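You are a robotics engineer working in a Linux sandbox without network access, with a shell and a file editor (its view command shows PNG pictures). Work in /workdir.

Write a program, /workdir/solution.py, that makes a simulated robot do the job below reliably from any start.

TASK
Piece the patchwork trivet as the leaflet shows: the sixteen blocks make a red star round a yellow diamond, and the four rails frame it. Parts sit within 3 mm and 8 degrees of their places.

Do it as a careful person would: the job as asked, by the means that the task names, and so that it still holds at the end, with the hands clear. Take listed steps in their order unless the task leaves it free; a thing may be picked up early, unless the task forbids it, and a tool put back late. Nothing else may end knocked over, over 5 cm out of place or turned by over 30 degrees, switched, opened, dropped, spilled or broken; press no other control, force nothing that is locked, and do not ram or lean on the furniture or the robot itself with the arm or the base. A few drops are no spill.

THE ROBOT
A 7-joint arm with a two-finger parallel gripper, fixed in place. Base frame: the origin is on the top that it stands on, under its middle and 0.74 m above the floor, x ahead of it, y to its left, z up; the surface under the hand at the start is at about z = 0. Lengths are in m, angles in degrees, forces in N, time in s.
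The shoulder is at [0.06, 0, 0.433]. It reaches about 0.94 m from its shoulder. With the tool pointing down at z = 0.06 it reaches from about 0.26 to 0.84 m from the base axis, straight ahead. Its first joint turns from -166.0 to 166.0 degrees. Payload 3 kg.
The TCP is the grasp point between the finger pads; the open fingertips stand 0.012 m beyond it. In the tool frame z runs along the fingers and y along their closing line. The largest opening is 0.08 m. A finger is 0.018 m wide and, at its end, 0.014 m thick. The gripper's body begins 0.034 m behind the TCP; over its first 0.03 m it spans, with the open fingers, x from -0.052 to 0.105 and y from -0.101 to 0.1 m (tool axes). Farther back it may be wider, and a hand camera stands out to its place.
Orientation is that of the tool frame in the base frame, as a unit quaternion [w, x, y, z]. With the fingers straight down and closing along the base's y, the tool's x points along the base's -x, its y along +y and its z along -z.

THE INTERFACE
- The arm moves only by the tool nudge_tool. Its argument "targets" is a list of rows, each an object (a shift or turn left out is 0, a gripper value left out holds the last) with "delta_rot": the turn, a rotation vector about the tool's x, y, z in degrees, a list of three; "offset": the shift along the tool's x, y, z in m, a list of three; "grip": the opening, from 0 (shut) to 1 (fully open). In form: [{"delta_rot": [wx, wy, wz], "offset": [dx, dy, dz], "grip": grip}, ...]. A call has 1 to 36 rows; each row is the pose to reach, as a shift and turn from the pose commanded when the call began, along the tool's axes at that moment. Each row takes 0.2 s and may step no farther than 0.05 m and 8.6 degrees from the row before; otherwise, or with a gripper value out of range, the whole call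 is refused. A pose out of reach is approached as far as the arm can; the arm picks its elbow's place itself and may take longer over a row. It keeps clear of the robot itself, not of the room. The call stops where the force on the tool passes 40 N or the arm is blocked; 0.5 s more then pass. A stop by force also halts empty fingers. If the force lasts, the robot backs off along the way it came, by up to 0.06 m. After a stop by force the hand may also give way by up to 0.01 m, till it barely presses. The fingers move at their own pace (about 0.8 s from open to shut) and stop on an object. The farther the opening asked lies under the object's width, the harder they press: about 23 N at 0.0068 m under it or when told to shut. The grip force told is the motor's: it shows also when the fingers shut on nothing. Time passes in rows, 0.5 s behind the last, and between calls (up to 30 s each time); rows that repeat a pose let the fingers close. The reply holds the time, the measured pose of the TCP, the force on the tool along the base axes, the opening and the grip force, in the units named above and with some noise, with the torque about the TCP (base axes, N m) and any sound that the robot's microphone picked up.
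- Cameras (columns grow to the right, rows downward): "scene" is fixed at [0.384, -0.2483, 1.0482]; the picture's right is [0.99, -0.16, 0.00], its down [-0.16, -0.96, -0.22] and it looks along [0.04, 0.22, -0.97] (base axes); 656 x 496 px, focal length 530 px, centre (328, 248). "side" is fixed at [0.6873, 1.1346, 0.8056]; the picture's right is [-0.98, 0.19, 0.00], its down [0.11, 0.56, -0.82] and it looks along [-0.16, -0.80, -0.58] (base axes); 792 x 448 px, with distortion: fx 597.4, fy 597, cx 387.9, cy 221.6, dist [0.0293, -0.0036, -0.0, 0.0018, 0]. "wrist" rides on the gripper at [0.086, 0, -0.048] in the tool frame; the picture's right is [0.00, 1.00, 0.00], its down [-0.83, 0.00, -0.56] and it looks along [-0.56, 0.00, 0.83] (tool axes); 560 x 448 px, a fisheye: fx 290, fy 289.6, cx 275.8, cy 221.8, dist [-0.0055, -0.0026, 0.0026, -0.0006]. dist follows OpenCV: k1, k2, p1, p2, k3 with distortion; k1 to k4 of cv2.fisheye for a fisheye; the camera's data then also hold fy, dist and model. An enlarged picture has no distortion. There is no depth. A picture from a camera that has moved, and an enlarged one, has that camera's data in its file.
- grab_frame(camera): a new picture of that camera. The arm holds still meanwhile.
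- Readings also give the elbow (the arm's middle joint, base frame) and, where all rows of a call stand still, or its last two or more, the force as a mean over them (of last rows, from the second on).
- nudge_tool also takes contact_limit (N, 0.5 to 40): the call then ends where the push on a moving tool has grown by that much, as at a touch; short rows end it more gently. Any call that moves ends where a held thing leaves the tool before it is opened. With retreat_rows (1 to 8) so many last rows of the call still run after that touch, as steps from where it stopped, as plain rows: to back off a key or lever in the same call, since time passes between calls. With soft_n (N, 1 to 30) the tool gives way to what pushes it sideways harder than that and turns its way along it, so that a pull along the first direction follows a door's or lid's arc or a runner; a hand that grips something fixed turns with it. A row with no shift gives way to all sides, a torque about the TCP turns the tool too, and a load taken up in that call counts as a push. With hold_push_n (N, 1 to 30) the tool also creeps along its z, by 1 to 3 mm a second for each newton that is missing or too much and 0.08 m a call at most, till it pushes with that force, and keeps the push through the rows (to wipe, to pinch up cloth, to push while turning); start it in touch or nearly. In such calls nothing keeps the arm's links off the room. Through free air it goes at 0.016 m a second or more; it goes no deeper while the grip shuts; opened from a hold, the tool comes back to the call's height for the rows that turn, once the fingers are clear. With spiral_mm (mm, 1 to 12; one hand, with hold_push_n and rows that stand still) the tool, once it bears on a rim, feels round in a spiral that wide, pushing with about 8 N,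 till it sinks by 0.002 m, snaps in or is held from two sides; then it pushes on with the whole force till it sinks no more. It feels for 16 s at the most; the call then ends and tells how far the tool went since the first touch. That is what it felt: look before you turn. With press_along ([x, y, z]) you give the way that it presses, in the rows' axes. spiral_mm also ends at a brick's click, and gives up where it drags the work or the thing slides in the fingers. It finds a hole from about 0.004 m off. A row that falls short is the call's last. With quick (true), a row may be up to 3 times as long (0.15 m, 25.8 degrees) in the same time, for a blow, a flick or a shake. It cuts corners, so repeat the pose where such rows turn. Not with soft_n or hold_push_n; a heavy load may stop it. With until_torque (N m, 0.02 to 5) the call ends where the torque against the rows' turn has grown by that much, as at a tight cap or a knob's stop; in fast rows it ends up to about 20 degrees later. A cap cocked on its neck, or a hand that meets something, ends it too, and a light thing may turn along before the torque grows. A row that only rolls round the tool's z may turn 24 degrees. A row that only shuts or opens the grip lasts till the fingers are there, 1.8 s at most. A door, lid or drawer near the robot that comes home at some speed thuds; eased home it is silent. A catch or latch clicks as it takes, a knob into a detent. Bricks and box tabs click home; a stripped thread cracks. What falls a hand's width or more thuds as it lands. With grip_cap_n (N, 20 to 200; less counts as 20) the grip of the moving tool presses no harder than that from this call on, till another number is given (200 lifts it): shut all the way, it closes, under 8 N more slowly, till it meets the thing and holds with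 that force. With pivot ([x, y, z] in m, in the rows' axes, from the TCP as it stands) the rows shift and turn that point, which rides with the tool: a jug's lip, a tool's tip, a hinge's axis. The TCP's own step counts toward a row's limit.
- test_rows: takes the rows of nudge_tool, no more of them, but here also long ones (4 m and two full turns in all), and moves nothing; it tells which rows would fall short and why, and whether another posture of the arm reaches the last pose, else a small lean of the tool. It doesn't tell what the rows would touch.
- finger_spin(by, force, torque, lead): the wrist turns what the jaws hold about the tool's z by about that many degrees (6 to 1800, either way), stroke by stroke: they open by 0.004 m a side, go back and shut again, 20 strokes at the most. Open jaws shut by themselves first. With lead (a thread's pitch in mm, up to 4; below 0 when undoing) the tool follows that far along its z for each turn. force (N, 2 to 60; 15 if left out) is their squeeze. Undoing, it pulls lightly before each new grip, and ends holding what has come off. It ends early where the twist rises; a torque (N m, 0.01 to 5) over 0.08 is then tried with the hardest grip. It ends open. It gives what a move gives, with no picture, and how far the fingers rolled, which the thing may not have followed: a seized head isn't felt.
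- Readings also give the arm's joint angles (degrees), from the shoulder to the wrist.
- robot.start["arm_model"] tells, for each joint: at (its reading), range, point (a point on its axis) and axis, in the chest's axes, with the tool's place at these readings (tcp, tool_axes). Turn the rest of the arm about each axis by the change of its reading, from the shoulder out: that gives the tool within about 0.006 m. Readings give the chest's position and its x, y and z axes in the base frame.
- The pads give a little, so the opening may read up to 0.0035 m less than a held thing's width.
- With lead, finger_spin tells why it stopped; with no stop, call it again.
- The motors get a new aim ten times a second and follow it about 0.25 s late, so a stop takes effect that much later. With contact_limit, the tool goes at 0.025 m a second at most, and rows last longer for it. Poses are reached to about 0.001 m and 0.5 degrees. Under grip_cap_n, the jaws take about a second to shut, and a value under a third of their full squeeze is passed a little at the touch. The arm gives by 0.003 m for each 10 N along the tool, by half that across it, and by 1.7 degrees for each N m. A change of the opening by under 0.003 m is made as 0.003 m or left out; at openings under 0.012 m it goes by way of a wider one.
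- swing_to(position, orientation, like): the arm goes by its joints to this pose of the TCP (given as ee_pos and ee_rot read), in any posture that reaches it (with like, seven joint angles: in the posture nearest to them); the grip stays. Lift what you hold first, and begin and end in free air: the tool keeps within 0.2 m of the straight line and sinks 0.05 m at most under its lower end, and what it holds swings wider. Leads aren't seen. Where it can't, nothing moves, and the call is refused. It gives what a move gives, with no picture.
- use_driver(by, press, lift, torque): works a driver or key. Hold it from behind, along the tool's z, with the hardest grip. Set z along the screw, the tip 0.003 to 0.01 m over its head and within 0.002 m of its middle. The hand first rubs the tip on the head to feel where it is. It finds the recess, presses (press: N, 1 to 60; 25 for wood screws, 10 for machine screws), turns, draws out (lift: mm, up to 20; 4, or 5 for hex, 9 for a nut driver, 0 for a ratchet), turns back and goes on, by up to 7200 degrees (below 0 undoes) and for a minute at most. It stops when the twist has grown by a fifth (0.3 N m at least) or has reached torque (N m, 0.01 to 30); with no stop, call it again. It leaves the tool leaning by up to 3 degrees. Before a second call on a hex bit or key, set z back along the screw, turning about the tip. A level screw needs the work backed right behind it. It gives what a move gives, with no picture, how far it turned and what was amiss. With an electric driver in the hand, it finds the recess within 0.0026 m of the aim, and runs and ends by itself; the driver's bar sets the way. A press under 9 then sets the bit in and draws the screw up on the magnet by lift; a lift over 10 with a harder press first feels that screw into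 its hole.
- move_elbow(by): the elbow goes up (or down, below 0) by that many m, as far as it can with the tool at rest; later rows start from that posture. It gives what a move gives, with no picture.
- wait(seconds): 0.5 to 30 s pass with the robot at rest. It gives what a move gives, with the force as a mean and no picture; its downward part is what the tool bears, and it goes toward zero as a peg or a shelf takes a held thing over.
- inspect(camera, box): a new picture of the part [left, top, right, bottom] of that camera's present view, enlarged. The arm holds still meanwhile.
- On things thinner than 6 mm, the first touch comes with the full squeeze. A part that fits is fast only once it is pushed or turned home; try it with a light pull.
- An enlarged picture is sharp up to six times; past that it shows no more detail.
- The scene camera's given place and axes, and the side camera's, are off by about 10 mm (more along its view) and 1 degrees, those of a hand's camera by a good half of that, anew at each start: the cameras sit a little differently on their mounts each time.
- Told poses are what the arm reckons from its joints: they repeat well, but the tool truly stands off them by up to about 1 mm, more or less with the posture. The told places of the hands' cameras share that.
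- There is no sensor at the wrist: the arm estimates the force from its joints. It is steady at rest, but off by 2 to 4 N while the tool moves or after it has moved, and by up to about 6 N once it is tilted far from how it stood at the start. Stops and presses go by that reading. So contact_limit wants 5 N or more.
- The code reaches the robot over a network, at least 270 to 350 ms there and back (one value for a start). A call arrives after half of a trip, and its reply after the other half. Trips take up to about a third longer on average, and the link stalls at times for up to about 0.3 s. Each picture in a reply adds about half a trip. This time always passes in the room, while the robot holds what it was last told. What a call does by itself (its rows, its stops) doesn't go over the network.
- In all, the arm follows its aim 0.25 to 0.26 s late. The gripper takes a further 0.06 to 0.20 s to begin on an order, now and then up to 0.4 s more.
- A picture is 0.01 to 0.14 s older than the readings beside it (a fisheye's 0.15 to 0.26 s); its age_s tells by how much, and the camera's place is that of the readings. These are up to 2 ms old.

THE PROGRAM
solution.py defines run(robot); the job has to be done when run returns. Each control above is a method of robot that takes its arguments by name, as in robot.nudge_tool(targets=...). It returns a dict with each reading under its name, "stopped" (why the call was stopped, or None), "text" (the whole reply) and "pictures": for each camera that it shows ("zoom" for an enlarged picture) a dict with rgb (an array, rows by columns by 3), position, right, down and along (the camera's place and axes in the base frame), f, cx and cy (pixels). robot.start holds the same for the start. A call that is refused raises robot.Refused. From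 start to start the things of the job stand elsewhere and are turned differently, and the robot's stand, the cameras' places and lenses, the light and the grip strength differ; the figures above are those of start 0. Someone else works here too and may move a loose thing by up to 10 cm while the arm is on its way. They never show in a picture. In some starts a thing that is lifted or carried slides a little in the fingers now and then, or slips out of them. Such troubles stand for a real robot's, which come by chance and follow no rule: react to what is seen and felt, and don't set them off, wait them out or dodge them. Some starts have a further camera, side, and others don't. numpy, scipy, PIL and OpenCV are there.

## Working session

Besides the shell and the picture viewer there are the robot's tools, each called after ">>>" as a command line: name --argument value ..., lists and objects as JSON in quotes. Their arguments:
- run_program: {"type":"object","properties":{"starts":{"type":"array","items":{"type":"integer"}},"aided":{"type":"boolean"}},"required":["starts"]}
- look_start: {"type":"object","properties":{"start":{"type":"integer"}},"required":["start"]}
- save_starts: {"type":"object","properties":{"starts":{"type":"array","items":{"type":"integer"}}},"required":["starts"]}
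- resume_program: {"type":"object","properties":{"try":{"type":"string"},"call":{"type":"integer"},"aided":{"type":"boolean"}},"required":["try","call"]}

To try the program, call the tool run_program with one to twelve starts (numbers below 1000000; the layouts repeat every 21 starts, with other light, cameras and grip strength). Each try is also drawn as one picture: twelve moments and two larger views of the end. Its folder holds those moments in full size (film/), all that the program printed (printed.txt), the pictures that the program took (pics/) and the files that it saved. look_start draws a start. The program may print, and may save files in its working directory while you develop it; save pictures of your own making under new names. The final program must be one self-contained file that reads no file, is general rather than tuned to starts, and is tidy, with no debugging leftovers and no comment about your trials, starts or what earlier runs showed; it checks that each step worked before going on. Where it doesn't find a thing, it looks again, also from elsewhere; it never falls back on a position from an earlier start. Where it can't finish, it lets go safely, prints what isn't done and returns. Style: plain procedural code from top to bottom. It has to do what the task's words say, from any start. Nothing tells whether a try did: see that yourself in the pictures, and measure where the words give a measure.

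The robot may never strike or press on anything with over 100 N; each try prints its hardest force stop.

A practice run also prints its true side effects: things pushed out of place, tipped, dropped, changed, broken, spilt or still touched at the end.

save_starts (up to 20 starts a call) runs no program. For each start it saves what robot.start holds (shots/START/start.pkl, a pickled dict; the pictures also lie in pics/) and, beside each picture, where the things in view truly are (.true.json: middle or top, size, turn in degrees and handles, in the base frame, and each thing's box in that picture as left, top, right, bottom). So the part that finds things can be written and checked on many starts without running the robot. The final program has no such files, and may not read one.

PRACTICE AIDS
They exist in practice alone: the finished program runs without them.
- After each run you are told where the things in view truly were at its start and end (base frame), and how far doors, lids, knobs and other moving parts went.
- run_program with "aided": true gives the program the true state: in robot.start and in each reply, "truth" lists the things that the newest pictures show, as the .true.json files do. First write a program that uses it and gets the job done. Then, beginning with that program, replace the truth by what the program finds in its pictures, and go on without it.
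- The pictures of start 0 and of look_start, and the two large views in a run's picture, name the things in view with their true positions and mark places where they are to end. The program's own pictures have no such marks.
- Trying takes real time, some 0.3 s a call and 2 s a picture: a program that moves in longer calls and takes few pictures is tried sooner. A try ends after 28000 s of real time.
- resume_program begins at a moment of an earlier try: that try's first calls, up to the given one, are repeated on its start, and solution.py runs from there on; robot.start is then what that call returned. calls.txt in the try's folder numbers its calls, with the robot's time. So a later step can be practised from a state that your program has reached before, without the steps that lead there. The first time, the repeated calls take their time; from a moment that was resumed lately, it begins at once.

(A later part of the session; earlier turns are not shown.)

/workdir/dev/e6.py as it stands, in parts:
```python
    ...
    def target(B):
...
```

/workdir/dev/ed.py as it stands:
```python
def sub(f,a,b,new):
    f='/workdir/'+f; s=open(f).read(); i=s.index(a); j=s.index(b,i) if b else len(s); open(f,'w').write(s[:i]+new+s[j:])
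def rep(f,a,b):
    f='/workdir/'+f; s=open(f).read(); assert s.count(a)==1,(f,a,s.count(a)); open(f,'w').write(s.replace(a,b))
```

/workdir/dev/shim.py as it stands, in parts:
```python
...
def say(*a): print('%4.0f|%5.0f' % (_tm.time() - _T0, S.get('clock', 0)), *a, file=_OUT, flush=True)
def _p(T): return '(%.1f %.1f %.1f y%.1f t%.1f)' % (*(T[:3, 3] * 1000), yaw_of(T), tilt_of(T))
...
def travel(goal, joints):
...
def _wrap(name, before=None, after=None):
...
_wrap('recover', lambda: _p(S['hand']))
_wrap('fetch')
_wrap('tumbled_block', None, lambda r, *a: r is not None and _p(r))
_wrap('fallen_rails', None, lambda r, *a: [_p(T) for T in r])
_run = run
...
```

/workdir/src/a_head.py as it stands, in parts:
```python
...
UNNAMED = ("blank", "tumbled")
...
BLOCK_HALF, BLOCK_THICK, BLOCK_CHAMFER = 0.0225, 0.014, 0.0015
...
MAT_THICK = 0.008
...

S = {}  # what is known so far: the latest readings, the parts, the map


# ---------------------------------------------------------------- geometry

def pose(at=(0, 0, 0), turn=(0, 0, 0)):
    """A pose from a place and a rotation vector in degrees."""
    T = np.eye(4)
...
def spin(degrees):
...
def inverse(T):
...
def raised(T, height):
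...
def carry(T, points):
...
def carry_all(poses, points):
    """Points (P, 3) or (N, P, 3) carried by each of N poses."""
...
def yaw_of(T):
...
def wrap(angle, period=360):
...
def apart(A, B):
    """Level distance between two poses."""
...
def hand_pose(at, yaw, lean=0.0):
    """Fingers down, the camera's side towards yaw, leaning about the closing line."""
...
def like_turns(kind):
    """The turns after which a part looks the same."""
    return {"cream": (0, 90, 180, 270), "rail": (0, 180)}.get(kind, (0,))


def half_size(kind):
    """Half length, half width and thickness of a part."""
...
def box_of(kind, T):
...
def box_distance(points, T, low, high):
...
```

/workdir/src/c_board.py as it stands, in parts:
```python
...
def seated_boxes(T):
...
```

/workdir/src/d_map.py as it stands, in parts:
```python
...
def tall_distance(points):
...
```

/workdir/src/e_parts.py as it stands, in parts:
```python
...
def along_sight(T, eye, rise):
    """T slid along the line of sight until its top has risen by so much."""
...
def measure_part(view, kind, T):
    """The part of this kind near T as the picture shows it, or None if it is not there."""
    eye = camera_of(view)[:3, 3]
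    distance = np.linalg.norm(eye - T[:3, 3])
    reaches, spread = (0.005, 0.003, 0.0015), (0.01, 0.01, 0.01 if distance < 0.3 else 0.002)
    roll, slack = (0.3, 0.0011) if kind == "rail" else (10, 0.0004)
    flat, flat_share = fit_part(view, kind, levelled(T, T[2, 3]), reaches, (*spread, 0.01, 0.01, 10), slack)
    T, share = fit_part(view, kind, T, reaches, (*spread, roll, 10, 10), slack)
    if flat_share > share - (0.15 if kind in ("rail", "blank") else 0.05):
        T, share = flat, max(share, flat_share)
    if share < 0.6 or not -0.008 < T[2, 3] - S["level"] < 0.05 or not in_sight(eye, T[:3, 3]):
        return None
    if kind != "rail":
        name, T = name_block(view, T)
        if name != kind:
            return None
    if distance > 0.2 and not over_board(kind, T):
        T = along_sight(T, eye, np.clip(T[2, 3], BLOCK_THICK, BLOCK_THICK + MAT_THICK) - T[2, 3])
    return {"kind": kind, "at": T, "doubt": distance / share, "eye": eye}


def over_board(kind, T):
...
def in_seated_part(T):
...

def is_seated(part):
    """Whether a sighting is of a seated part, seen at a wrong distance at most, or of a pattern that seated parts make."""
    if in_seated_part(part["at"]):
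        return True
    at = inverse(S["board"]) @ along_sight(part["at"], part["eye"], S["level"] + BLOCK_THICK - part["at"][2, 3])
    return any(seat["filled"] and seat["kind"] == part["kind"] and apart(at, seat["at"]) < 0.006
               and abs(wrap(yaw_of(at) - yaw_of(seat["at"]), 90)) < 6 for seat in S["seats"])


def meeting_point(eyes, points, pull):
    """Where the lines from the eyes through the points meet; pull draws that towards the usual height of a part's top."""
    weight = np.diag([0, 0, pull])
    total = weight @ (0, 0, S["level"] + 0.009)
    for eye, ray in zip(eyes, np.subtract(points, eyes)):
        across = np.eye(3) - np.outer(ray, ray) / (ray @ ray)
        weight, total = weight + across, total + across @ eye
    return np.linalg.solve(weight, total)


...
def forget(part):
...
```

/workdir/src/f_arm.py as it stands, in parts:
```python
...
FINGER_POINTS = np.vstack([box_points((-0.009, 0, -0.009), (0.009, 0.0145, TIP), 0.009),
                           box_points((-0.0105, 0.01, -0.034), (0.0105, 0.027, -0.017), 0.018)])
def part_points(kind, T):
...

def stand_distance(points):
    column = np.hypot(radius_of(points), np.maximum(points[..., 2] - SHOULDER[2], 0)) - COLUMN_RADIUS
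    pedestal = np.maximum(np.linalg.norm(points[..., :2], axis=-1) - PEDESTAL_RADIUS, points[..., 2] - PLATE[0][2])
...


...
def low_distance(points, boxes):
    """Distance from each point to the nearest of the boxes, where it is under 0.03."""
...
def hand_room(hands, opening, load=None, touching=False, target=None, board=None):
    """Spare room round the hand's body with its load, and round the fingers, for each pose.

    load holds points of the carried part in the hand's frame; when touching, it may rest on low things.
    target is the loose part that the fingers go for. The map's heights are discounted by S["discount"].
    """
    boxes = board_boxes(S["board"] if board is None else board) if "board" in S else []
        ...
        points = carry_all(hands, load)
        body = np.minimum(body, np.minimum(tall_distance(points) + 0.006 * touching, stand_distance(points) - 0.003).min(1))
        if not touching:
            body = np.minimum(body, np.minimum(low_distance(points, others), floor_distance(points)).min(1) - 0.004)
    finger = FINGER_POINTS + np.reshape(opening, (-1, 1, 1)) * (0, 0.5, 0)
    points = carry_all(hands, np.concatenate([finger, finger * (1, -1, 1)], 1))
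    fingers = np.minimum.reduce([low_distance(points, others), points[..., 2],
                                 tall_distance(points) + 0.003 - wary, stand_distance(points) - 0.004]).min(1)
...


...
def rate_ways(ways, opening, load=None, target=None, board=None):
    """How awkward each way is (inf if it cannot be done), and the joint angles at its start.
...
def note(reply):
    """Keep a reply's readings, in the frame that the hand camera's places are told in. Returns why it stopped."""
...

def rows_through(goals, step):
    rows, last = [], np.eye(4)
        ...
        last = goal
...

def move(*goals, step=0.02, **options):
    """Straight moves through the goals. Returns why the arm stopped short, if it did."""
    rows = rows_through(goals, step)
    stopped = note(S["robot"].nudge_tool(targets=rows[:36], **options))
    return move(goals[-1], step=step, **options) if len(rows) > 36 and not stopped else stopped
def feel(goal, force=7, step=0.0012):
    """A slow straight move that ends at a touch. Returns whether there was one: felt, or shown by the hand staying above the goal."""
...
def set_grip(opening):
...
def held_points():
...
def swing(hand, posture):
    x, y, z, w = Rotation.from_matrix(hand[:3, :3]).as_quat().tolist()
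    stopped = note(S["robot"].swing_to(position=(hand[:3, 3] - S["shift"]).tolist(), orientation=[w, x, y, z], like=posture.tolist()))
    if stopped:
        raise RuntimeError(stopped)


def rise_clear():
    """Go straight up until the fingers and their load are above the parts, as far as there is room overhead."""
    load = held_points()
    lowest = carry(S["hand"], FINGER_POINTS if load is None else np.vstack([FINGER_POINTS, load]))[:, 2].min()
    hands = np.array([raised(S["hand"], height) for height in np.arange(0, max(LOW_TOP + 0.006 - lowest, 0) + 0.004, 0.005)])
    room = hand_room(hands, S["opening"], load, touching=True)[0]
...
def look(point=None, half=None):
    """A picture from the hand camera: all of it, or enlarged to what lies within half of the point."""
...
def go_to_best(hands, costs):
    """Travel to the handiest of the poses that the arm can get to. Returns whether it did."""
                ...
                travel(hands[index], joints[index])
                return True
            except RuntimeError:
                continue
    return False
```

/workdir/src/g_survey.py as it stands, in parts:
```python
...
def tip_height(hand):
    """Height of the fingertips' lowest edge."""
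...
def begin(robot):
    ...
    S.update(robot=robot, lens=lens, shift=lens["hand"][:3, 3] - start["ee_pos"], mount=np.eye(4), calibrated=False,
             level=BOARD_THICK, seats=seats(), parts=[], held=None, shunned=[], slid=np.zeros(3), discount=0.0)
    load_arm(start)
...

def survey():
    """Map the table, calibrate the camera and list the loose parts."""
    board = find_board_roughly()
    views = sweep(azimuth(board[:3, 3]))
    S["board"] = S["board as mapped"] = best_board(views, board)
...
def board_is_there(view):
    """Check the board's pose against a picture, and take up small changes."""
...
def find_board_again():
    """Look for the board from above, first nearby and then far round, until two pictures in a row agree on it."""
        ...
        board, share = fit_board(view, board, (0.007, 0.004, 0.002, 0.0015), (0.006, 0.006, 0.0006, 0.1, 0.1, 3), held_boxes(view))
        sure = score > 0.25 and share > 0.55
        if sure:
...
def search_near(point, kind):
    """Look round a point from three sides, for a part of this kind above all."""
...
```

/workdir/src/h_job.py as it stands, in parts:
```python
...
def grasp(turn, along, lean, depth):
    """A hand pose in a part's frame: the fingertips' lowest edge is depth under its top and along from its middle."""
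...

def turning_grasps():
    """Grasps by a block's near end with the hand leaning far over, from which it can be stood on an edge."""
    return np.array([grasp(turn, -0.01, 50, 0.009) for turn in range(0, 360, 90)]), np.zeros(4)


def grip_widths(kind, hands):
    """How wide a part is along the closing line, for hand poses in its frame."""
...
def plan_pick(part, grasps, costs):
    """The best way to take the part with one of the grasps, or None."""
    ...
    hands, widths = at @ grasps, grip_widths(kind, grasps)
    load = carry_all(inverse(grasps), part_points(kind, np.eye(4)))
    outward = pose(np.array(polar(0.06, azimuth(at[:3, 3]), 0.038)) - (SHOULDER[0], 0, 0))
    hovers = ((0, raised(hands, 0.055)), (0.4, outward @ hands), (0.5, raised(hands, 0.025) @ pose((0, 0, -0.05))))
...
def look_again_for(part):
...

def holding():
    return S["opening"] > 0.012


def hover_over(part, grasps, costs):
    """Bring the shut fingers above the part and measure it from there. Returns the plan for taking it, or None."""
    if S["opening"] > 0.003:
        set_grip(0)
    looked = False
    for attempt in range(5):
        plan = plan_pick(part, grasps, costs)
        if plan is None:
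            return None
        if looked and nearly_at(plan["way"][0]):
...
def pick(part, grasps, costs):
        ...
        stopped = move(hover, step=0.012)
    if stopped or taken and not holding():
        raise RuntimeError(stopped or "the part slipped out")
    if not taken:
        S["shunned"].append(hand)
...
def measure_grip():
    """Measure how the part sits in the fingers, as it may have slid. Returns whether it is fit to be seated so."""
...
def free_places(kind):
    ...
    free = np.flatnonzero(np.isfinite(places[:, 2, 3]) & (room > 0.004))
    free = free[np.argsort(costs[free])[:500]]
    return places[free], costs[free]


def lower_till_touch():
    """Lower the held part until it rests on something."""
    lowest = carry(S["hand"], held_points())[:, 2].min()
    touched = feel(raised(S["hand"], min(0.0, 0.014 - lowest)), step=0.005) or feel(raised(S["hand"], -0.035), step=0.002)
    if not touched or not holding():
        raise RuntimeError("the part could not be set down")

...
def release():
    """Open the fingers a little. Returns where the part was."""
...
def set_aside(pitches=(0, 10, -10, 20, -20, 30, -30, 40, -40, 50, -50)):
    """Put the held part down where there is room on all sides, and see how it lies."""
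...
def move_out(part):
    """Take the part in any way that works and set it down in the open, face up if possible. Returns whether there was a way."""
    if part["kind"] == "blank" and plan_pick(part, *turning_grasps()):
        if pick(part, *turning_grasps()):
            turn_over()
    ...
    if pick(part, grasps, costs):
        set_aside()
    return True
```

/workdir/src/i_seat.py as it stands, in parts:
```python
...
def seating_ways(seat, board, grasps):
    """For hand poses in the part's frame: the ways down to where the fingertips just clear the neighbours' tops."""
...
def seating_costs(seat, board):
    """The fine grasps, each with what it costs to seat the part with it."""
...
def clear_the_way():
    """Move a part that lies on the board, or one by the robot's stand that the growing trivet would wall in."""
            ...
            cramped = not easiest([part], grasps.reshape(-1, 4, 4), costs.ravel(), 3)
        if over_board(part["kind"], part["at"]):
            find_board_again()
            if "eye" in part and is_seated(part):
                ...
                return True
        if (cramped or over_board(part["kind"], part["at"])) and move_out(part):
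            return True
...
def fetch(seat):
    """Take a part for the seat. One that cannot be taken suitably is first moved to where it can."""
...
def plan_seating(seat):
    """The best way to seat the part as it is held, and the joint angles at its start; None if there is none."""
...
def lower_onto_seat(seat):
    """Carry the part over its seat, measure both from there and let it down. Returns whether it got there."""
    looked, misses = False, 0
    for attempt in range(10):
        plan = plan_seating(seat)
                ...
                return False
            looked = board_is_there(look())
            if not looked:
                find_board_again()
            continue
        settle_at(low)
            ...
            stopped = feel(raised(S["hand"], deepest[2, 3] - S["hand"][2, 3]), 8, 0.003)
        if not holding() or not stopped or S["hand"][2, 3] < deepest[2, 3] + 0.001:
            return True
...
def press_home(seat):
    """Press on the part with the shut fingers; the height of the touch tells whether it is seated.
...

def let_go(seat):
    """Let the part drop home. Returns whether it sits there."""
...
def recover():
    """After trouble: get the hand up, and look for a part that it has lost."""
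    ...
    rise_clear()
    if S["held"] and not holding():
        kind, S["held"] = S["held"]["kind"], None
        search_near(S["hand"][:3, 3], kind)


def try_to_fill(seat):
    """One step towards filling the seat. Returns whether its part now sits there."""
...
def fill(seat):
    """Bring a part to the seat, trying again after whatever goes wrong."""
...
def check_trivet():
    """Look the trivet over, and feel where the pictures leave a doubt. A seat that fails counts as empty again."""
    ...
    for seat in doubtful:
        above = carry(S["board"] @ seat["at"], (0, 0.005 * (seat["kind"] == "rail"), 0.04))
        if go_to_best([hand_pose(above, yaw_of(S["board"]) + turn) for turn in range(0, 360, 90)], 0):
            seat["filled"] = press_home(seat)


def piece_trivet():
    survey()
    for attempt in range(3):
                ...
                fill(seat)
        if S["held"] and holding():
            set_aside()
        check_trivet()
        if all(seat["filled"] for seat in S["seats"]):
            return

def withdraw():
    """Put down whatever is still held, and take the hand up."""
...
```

View /workdir/tmp/a.png

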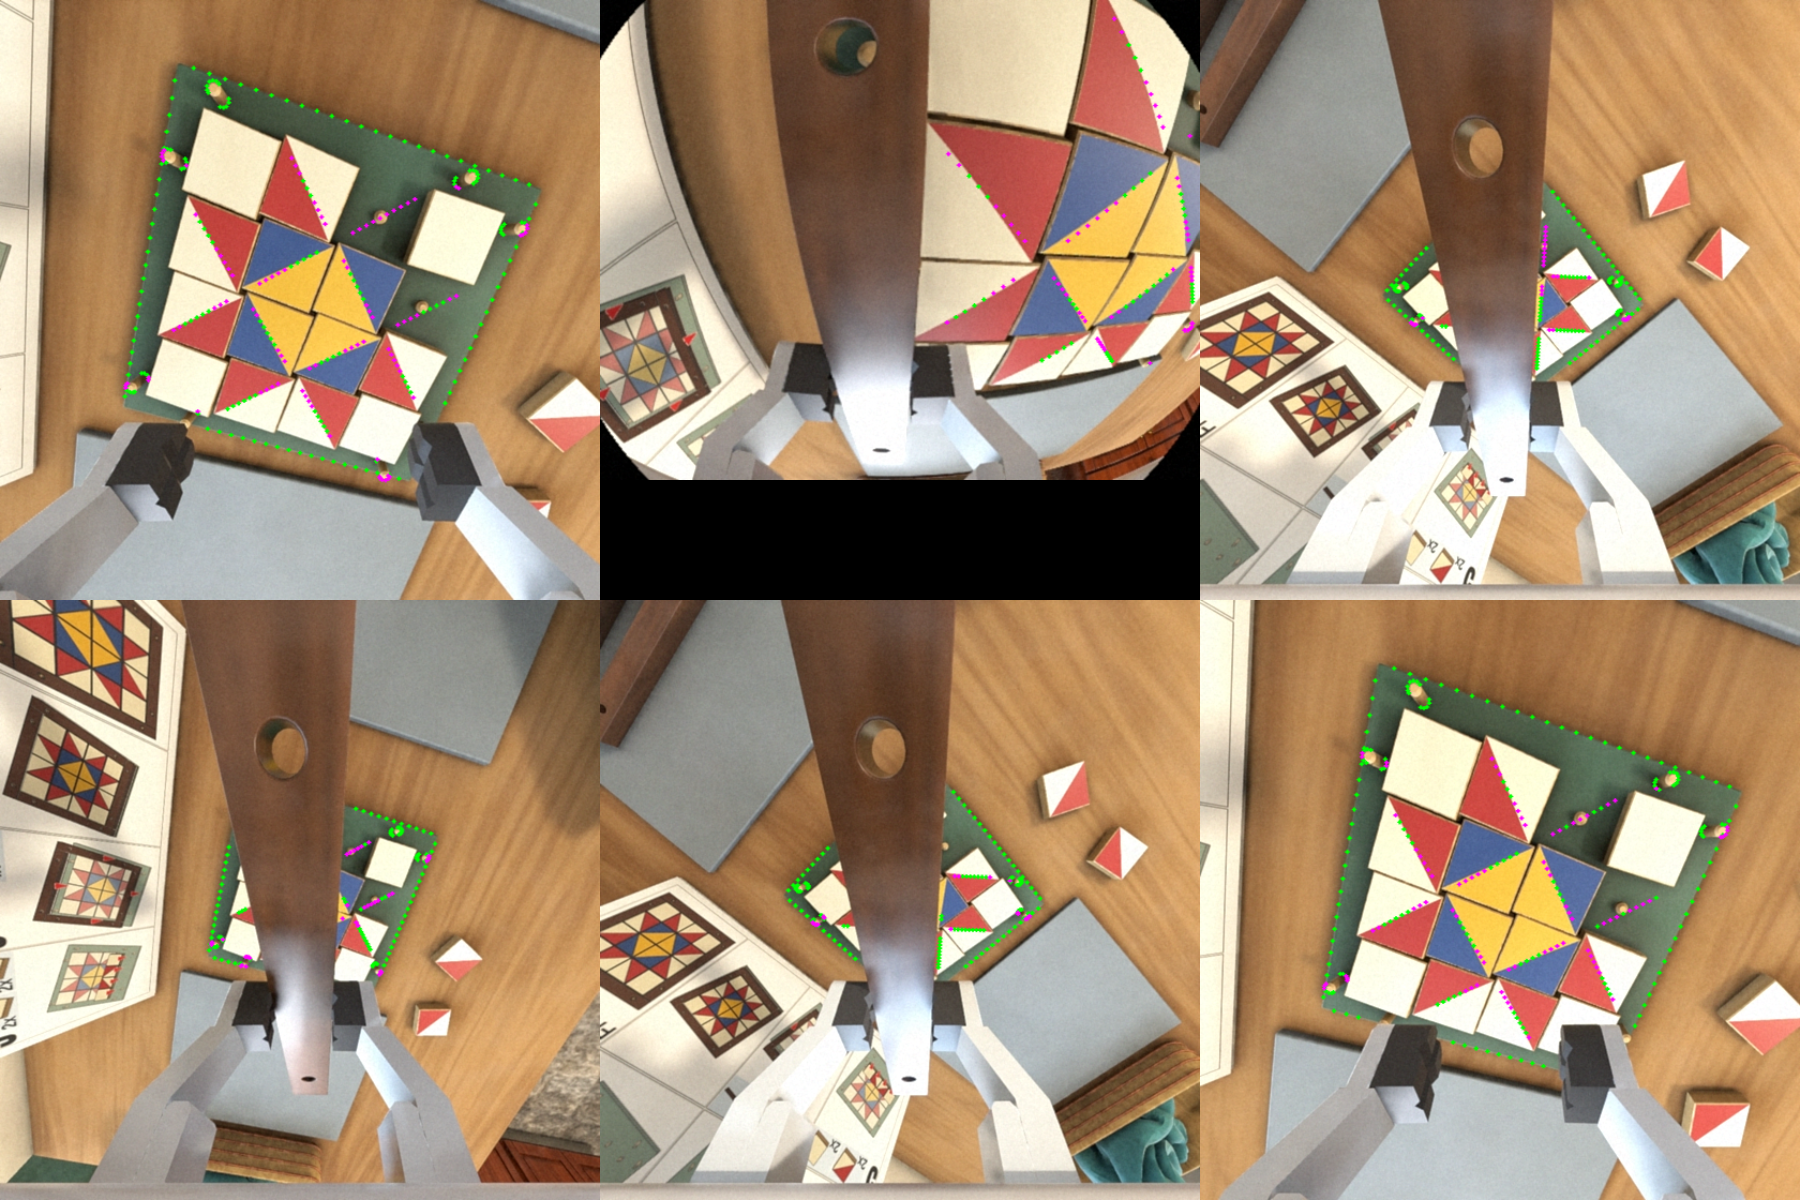

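```bash
cd /workdir && cp -r src src_030 && cat > tmp/edit1.py <<'EOF'
exec(open('/workdir/dev/ed.py').read())
# --- slips
rep('src/a_head.py','''the parts, the map

''','''the parts, the map


class Slipped(RuntimeError):
    """The held part has left the fingers."""

''')
rep('src/f_arm.py','''def rows_through(goals, step):''','''def holding():
    return S["opening"] > 0.012


def note_move(reply):
    """The same after a move, which must not have cost the hand its part."""
    stopped = note(reply)
    if S["held"] and (not holding() or "left the tool" in (stopped or "")):
        raise Slipped("it slipped out of the fingers")
    return stopped


def rows_through(goals, step):''')
rep('src/f_arm.py','stopped = note(S["robot"].nudge_tool(targets=rows[:36], **options))','stopped = note_move(S["robot"].nudge_tool(targets=rows[:36], **options))')
rep('src/f_arm.py','stopped = note(S["robot"].swing_to(','stopped = note_move(S["robot"].swing_to(')
rep('src/f_arm.py','''                return True
            except RuntimeError:
                continue
''','''                return True
            except Slipped:
                raise
            except RuntimeError:
                continue
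''')
rep('src/h_job.py','''def holding():
    return S["opening"] > 0.012


''','')
rep('src/h_job.py','''    if stopped or taken and not holding():
        raise RuntimeError(stopped or "the part slipped out")
''','''    if stopped:
        raise RuntimeError(stopped)
''')
rep('src/h_job.py','''    touched = feel(raised(S["hand"], min(0.0, 0.014 - lowest)), step=0.005) or feel(raised(S["hand"], -0.035), step=0.002)
    if not touched or not holding():
''','''    if not feel(raised(S["hand"], min(0.0, 0.014 - lowest)), step=0.005) and not feel(raised(S["hand"], -0.035), step=0.002):
''')
rep('src/i_seat.py','if not holding() or not stopped or','if not stopped or')
rep('src/i_seat.py','''    rise_clear()
    if S["held"] and not holding():
        kind, S["held"] = S["held"]["kind"], None
        search_near(S["hand"][:3, 3], kind)
''','''    if S["held"] and not holding():
        kind, S["held"] = S["held"]["kind"], None
        search_near(S["hand"][:3, 3], kind)
    else:
        rise_clear()
''')
rep('src/i_seat.py','''    if S["held"] and holding():
        feel(raised(S["hand"], 0.003 - tip_height(S["hand"])), step=0.004)
        release()
''','''    loaded, S["held"] = S["held"] and holding(), None
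    if loaded:
        feel(raised(S["hand"], 0.003 - tip_height(S["hand"])), step=0.004)
        set_grip(S["opening"] + 0.012)
''')
# --- fingers
rep('src/f_arm.py','''def stand_distance(points):''','''def finger_points(hands, opening):
    finger = FINGER_POINTS + np.reshape(opening, (-1, 1, 1)) * (0, 0.5, 0)
    return carry_all(hands, np.concatenate([finger, finger * (1, -1, 1)], 1))


def stand_distance(points):''')
rep('src/f_arm.py','''    finger = FINGER_POINTS + np.reshape(opening, (-1, 1, 1)) * (0, 0.5, 0)
    points = carry_all(hands, np.concatenate([finger, finger * (1, -1, 1)], 1))
    fingers =''','''    points = finger_points(hands, opening)
    fingers =''')
rep('src/f_arm.py','''        body = np.minimum(body, np.minimum(tall_distance(points) + 0.006 * touching, stand_distance(points) - 0.003).min(1))
''','''        blur = max(0.006, 0.002 - tall_distance(part_points(target["kind"], target["at"])).min()) if target else 0.006
        body = np.minimum(body, np.minimum(tall_distance(points) + blur * touching, stand_distance(points) - 0.003).min(1))
''')
rep('src/f_arm.py','''    target is the loose part that the fingers go for. The map's heights are discounted by S["discount"].
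''','''    target is the loose part that the fingers go for; where it lies within a tall thing, the map is blurred.
    The map's heights are discounted by S["discount"].
''')
rep('src/h_job.py','''    load = carry_all(inverse(grasps), part_points(kind, np.eye(4)))
    outward''','''    for opening in (widths, 2 * half_size(kind)[1]):  # as they shut, the fingers must not twist the seated blocks
        costs = np.where(low_distance(finger_points(hands, opening), seated_boxes(S["board"])).min(1) > 0, costs, np.inf)
    load = carry_all(inverse(grasps), part_points(kind, np.eye(4)))
    outward''')
# --- seeing
rep('src/e_parts.py','''    if flat_share > share - (0.15 if kind in ("rail", "blank") else 0.05):
''','''    if flat_share > share - (0.15 if kind in ("rail", "blank") else 0.05) or kind == "blank" and flat_share > 0.6:
''')
rep('src/e_parts.py','''    if distance > 0.2 and not over_board(kind, T):
        T = along_sight(T, eye, np.clip(T[2, 3], BLOCK_THICK, BLOCK_THICK + MAT_THICK) - T[2, 3])
''','''    if not over_board(kind, T):
        T = along_sight(T, eye, np.clip(T[2, 3], BLOCK_THICK, BLOCK_THICK + MAT_THICK if distance > 0.2 else None) - T[2, 3])
''')
sub('src/e_parts.py','def is_seated(part):','def meeting_point','''def lies_at(seat, part):
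    """Whether the part, which may have been seen at a wrong distance, lies over the seat and is turned as that asks."""
    at, period = part["at"], 360 / len(like_turns(part["kind"]))
    if "eye" in part:
        at = along_sight(at, part["eye"], S["level"] + BLOCK_THICK - at[2, 3])
    at = inverse(S["board"] @ seat["at"]) @ at
    fitting = part["kind"] == seat["kind"] or part["kind"] == "tumbled" and seat["kind"] != "rail"
    return fitting and apart(at, np.eye(4)) < 0.006 and abs(wrap(yaw_of(at), period)) < 13


def is_seated(part):
    """Whether a sighting is of a seated part, or of a pattern that seated parts make."""
    return in_seated_part(part["at"]) or any(seat["filled"] and lies_at(seat, part) for seat in S["seats"])


''')
rep('src/a_head.py','''{"cream": (0, 90, 180, 270), "rail": (0, 180)}.get(kind, (0,))''','''{"red": (0,), "blue": (0,), "rail": (0, 180)}.get(kind, (0, 90, 180, 270))''')
rep('src/g_survey.py','sure = score > 0.25 and share > 0.55','sure = score > (0.1 if S["held"] else 0.25) and share > 0.55')
# --- turning over
sub('src/h_job.py','def turning_grasps():','def grip_widths','''def turning_grasps():
    """Grasps by a block's near end with the hand leaning far over, from which it can be stood on an edge."""
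    return np.array([grasp(turn, -0.01, lean, 0.009) for lean in (50, 46) for turn in range(0, 360, 90)]), np.repeat([0, 1.5], 4)


''')
rep('src/h_job.py','''    free = free[np.argsort(costs[free])[:500]]
    return places[free], costs[free]
''','''    free = free[np.argsort(costs[free])[:500]]
    places, costs = places[free], costs[free]
    if kind in UNNAMED and len(places):  # it may have to be turned over from there
        hands = (raised(places, BLOCK_THICK)[:, None] @ turning_grasps()[0][:4]).reshape(-1, 4, 4)
        awkward = rate_ways(np.stack([raised(hands, 0.055), hands], 1), 2 * BLOCK_HALF + 0.012)[0]
        costs = costs + np.minimum(awkward.reshape(-1, 4).min(1), 8)
    return places, costs
''')
# --- a part that fell onto its seat
sub('src/i_seat.py','        if over_board(part["kind"], part["at"]):\n            find_board_again()','        if (cramped or','')
rep('src/i_seat.py','''def let_go(seat):''','''def go_above(seat):
    """Bring the empty hand to where it can press on the seat's part alone. Returns whether it got there."""
    grasps, costs = seating_costs(seat, S["board"])
    return go_to_best(seating_ways(seat, S["board"], pose((0, 0.005 * (seat["kind"] == "rail"), 0)) @ grasps)[:, 0], costs)


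def fell_into(seat):
    """Sort out the parts that seem to lie on the board. Returns whether one lay over this seat and is now pressed home."""
    if any(over_board(part["kind"], part["at"]) for part in S["parts"]):
        find_board_again()
    for part in S["parts"]:
        if "eye" in part and is_seated(part):
            forget(part)
        elif lies_at(seat, part) and seat.setdefault("presses", 0) < 3 and go_above(seat):
            seat["presses"] += 1
            if press_home(seat):
                forget(part)
                return True
            look_again_for(part)
            break
    return False


def let_go(seat):''')
rep('src/i_seat.py','''        set_aside()
    if clear_the_way():
''','''        set_aside()
        find_board_again()
    if fell_into(seat):
        return True
    if clear_the_way():
''')
rep('src/i_seat.py','''        above = carry(S["board"] @ seat["at"], (0, 0.005 * (seat["kind"] == "rail"), 0.04))
        if go_to_best([hand_pose(above, yaw_of(S["board"]) + turn) for turn in range(0, 360, 90)], 0):
''','''        if go_above(seat):
''')
rep('src/i_seat.py','''    looked, misses = False, 0
''','''    looked, unmoved, misses = False, False, 0
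''')
rep('src/i_seat.py','''            looked = board_is_there(look())
            if not looked:
                find_board_again()
''','''            looked = board_is_there(look()) or unmoved
            if not looked:
                before = S["board"]
                find_board_again()
                unmoved = np.allclose(carry(before, seat["at"][:3, 3]), carry(S["board"], seat["at"][:3, 3]), atol=0.001)
''')
sub('src/i_seat.py','def piece_trivet():','def withdraw','''def fill_all(seats):
    """Fill the seats in their order, and go over them again while the check finds one empty. Returns whether all are filled."""
    for attempt in range(3):
        for seat in seats:
            if not seat["filled"]:
                fill(seat)
        check_trivet()
        if all(seat["filled"] for seat in seats):
            return True
    return False


''')
rep('src/i_seat.py','''        piece_trivet()
''','''        survey()
        if fill_all(S["seats"][:16]):
            fill_all(S["seats"])
''')
EOF
python3 tmp/edit1.py && ./build.sh shim && python3 -c "import solution" ; rm -f out.txt; sed -n '/^def clear_the_way/,/^def fetch/p;/^def recover/,$p' src/i_seat.py; python3 dev/t64.py runs/030_start116/S.pkl 745 353 | tail -1
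```

```text
def clear_the_way():
    """Move a part that lies on the board, or one by the robot's stand that the growing trivet would wall in."""
    for part in sorted(S["parts"], key=lambda part: radius_of(part["at"][:3, 3])):
        cramped = radius_of(part["at"][:3, 3]) < 0.2 and part.get("tries", 0) < 2
        if cramped:
            part["tries"] = part.get("tries", 0) + 1
            grasps, costs = fine_grasps(part["kind"])
            cramped = not easiest([part], grasps.reshape(-1, 4, 4), costs.ravel(), 3)
        if (cramped or over_board(part["kind"], part["at"])) and move_out(part):
            return True
    return False


def fetch(seat):
def recover():
    """After trouble: get the hand up, and look for a part that it has lost."""
    note(S["robot"].wait(seconds=0.5))
    if S["held"] and not holding():
        kind, S["held"] = S["held"]["kind"], None
        search_near(S["hand"][:3, 3], kind)
    else:
        rise_clear()


def try_to_fill(seat):
    """One step towards filling the seat. Returns whether its part now sits there."""
    if S["held"]:
        measure_grip()
        set_aside()
        find_board_again()
    if fell_into(seat):
        return True
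    if clear_the_way():
        return False
    above = part_points(seat["kind"], raised(S["board"] @ seat["at"], 0.01))
    for part in S["parts"]:
        if box_distance(above, *box_of(part["kind"], part["at"])).min() < -0.002:
            look_again_for(part)
            raise RuntimeError("a loose part lies in the way")
    fetch(seat)
    if not S["held"]:
        return False
    if not lower_onto_seat(seat):
        set_aside()
        return False
    if let_go(seat):
        return True
    find_board_again()
    search_near((S["board"] @ seat["at"])[:3, 3], seat["kind"])
    return False


def fill(seat):
    """Bring a part to the seat, trying again after whatever goes wrong."""
    troubles, recovered = 0, True
    for attempt in range(24):
        try:
            if not recovered:
                recovered = True
                recover()
            seat["filled"] = try_to_fill(seat)
        except (RuntimeError, S["robot"].Refused) as trouble:
            print(f"Trouble with a {seat['kind']} part: {trouble}")
            troubles, recovered = troubles + 1, False
        if seat["filled"] or troubles > 5:
            break
    S.update(shunned=[], discount=0.0)


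# ---------------------------------------------------------------- the job

def shows_part(view, seat):
    at = S["board"] @ seat["at"]
    if seat["kind"] == "rail":
        colour = colour_at(view, at, np.array([(x, 0, 0) for x in np.linspace(-0.06, 0.06, 9)]))
        return colour is not None and ratio(colour, 0, 1) > 0.03
    kind, seen = name_block(view, at)
    return kind == seat["kind"] and np.allclose(seen, at)


def check_trivet():
    """Look the trivet over, and feel where the pictures leave a doubt. A seat that fails counts as empty again."""
    doubtful, views = [seat for seat in S["seats"] if seat["filled"]], []
    for attempt in range(3):
        view = view_from_above(S["board"][:3, 3], 0.24, 0.16, views)
        if view is None or not board_is_there(view):
            find_board_again()
            continue
        views.append(view)
        doubtful = [seat for seat in doubtful if not shows_part(view, seat)]
        if not doubtful:
            return
    for seat in doubtful:
        if go_above(seat):
            seat["filled"] = press_home(seat)


def fill_all(seats):
    """Fill the seats in their order, and go over them again while the check finds one empty. Returns whether all are filled."""
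    for attempt in range(3):
        for seat in seats:
            if not seat["filled"]:
                fill(seat)
        check_trivet()
        if all(seat["filled"] for seat in seats):
            return True
    return False


def withdraw():
    """Put down whatever is still held, and take the hand up."""
    loaded, S["held"] = S["held"] and holding(), None
    if loaded:
        feel(raised(S["hand"], 0.003 - tip_height(S["hand"])), step=0.004)
        set_grip(S["opening"] + 0.012)
    move(raised(S["hand"], max(0.0, 0.14 - S["hand"][2, 3])))


def run(robot):
    begin(robot)
    try:
        survey()
        if fill_all(S["seats"][:16]):
            fill_all(S["seats"])
    except (RuntimeError, robot.Refused) as trouble:
        print(f"Giving up: {trouble}")
    withdraw()
    missing = [f"{number} ({seat['kind']})" for number, seat in enumerate(S["seats"], 1) if not seat["filled"]]
    print("Not done: no part at seats " + ", ".join(missing) if missing else "The trivet is pieced.")
True
```

```bash
cd /workdir && cat > tmp/edit2.py <<'EOF'
exec(open('/workdir/dev/ed.py').read())
sub('src/i_seat.py','def recover():','# ---------------------------------------------------------------- the job','''def recover():
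    """After trouble: get the hand up and empty, and look for a part that it has lost."""
    note(S["robot"].wait(seconds=0.5))
    if S["held"] and not holding():
        kind, S["held"] = S["held"]["kind"], None
        return search_near(S["hand"][:3, 3], kind)
    rise_clear()
    if S["held"]:
        measure_grip()
        set_aside()
        find_board_again()


def try_to_fill(seat):
    """One step towards filling the seat. Returns whether its part now sits there."""
    if fell_into(seat):
        return True
    if clear_the_way():
        return False
    above = part_points(seat["kind"], raised(S["board"] @ seat["at"], 0.01))
    for part in S["parts"]:
        if box_distance(above, *box_of(part["kind"], part["at"])).min() < -0.002:
            look_again_for(part)
            raise RuntimeError("a loose part lies in the way")
    fetch(seat)
    if not S["held"]:
        return False
    if lower_onto_seat(seat) and let_go(seat):
        return True
    if S["held"]:
        set_aside()
    find_board_again()
    search_near((S["board"] @ seat["at"])[:3, 3], seat["kind"])
    return False


def fill(seat):
    """Bring a part to the seat, trying again after whatever goes wrong."""
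    troubles, troubled = 0, False
    for attempt in range(24):
        try:
            if troubled or S["held"]:
                troubled = False
                recover()
            seat["filled"] = try_to_fill(seat)
        except (RuntimeError, S["robot"].Refused) as trouble:
            print(f"Trouble with a {seat['kind']} part: {trouble}")
            troubles, troubled = troubles + 1, True
        if seat["filled"] or troubles > 5:
            break
    S.update(shunned=[], moved=[], discount=0.0)


''')
rep('src/i_seat.py','''                fill(seat)
        check_trivet()
''','''                fill(seat)
        if S["held"]:
            recover()
        check_trivet()
''')
rep('src/g_survey.py','held=None, shunned=[], slid=np.zeros(3), discount=0.0)','held=None, shunned=[], moved=[], slid=np.zeros(3), discount=0.0)')
rep('src/h_job.py','''    if part["kind"] == "blank" and plan_pick(part, *turning_grasps()):
''','''    if sum(apart(part["at"], at) < 0.015 for at in S["moved"]) > 4:
        return False
    S["moved"].append(part["at"])
    if part["kind"] == "blank" and plan_pick(part, *turning_grasps()):
''')
rep('dev/shim.py',"_wrap('fetch')","_wrap('fetch')\n_wrap('press_home', None, lambda r, s: bool(r) if _tb.extract_stack()[-3].name != 'let_go' else '')\n_wrap('go_above', None, lambda r, s: r)")
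EOF
python3 tmp/edit2.py
cat > dev/e14.py <<'EOF'

_los = lower_onto_seat
_rng = None
def _drop():
    say('DROP', _p(S['hand'])); set_grip(S['opening'] + .012); note(S['robot'].wait(seconds=1)); held, S['held'] = S['held'], None
    move(raised(S['hand'], .015)); set_grip(0); S['held'] = held
    raise Slipped('dropped on purpose')
def lower_onto_seat(seat):
    global _rng
    if _rng is None: _rng = np.random.default_rng(int(abs(S['board'][0, 3]) * 1e6))
    if seat.get('dropped', 0) >= 1: return _los(seat)
    plan = plan_seating(seat)
    if plan is None: return False
    seat['dropped'] = 1
    (hover, low, deepest), joints = plan
    mode = _rng.uniform()
    if mode < .2: return _los(seat)
    if mode < .75:
        travel(hover, joints)
        off = _rng.choice([.001, .003, .006]); turn = _rng.choice([1, 4, 10]) * (.2 if seat['kind'] == 'rail' else 1)
        goal = pose((*_rng.normal(size=2) * off, 0)) @ hover @ spin(_rng.normal() * turn)
        if min(np.min(hand_room(np.array([goal, raised(goal, .015)]), .06, held_points())), 1) > 0.001: move(goal)
        say('off seat', _p(inverse(S['board'] @ seat['at']) @ S['hand'] @ S['held']['at']))
        _drop()
    if seat['kind'] == 'rail': return _los(seat)
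    for k in range(30):
        s = _rng.uniform(0, 1); p = s * S['hand'][:3, 3] + (1 - s) * hover[:3, 3]; p[2] = _rng.uniform(.08, .2)
        goal = hand_pose(p, _rng.uniform(0, 360), _rng.uniform(0, 35))
        a, j = rate_ways(np.array([[raised(goal, .015), goal]]), .06, held_points())
        if a[0] < 2 and go_to_best([goal], 0): _drop()
    return _los(seat)
EOF
./build.sh shim e14 && python3 -c "import solution"; rm -f out.txt; cat build.sh; ls runs | tail -3
```

```text
#!/bin/bash
cd /workdir; cat src/[a-z]_*.py > solution.py
for n in "$@"; do cat dev/$n.py >> solution.py; done
python -m pyflakes solution.py 2>/dev/null; python -c "import ast;ast.parse(open('solution.py').read())"
030_start131
030_start134
030_start138
```

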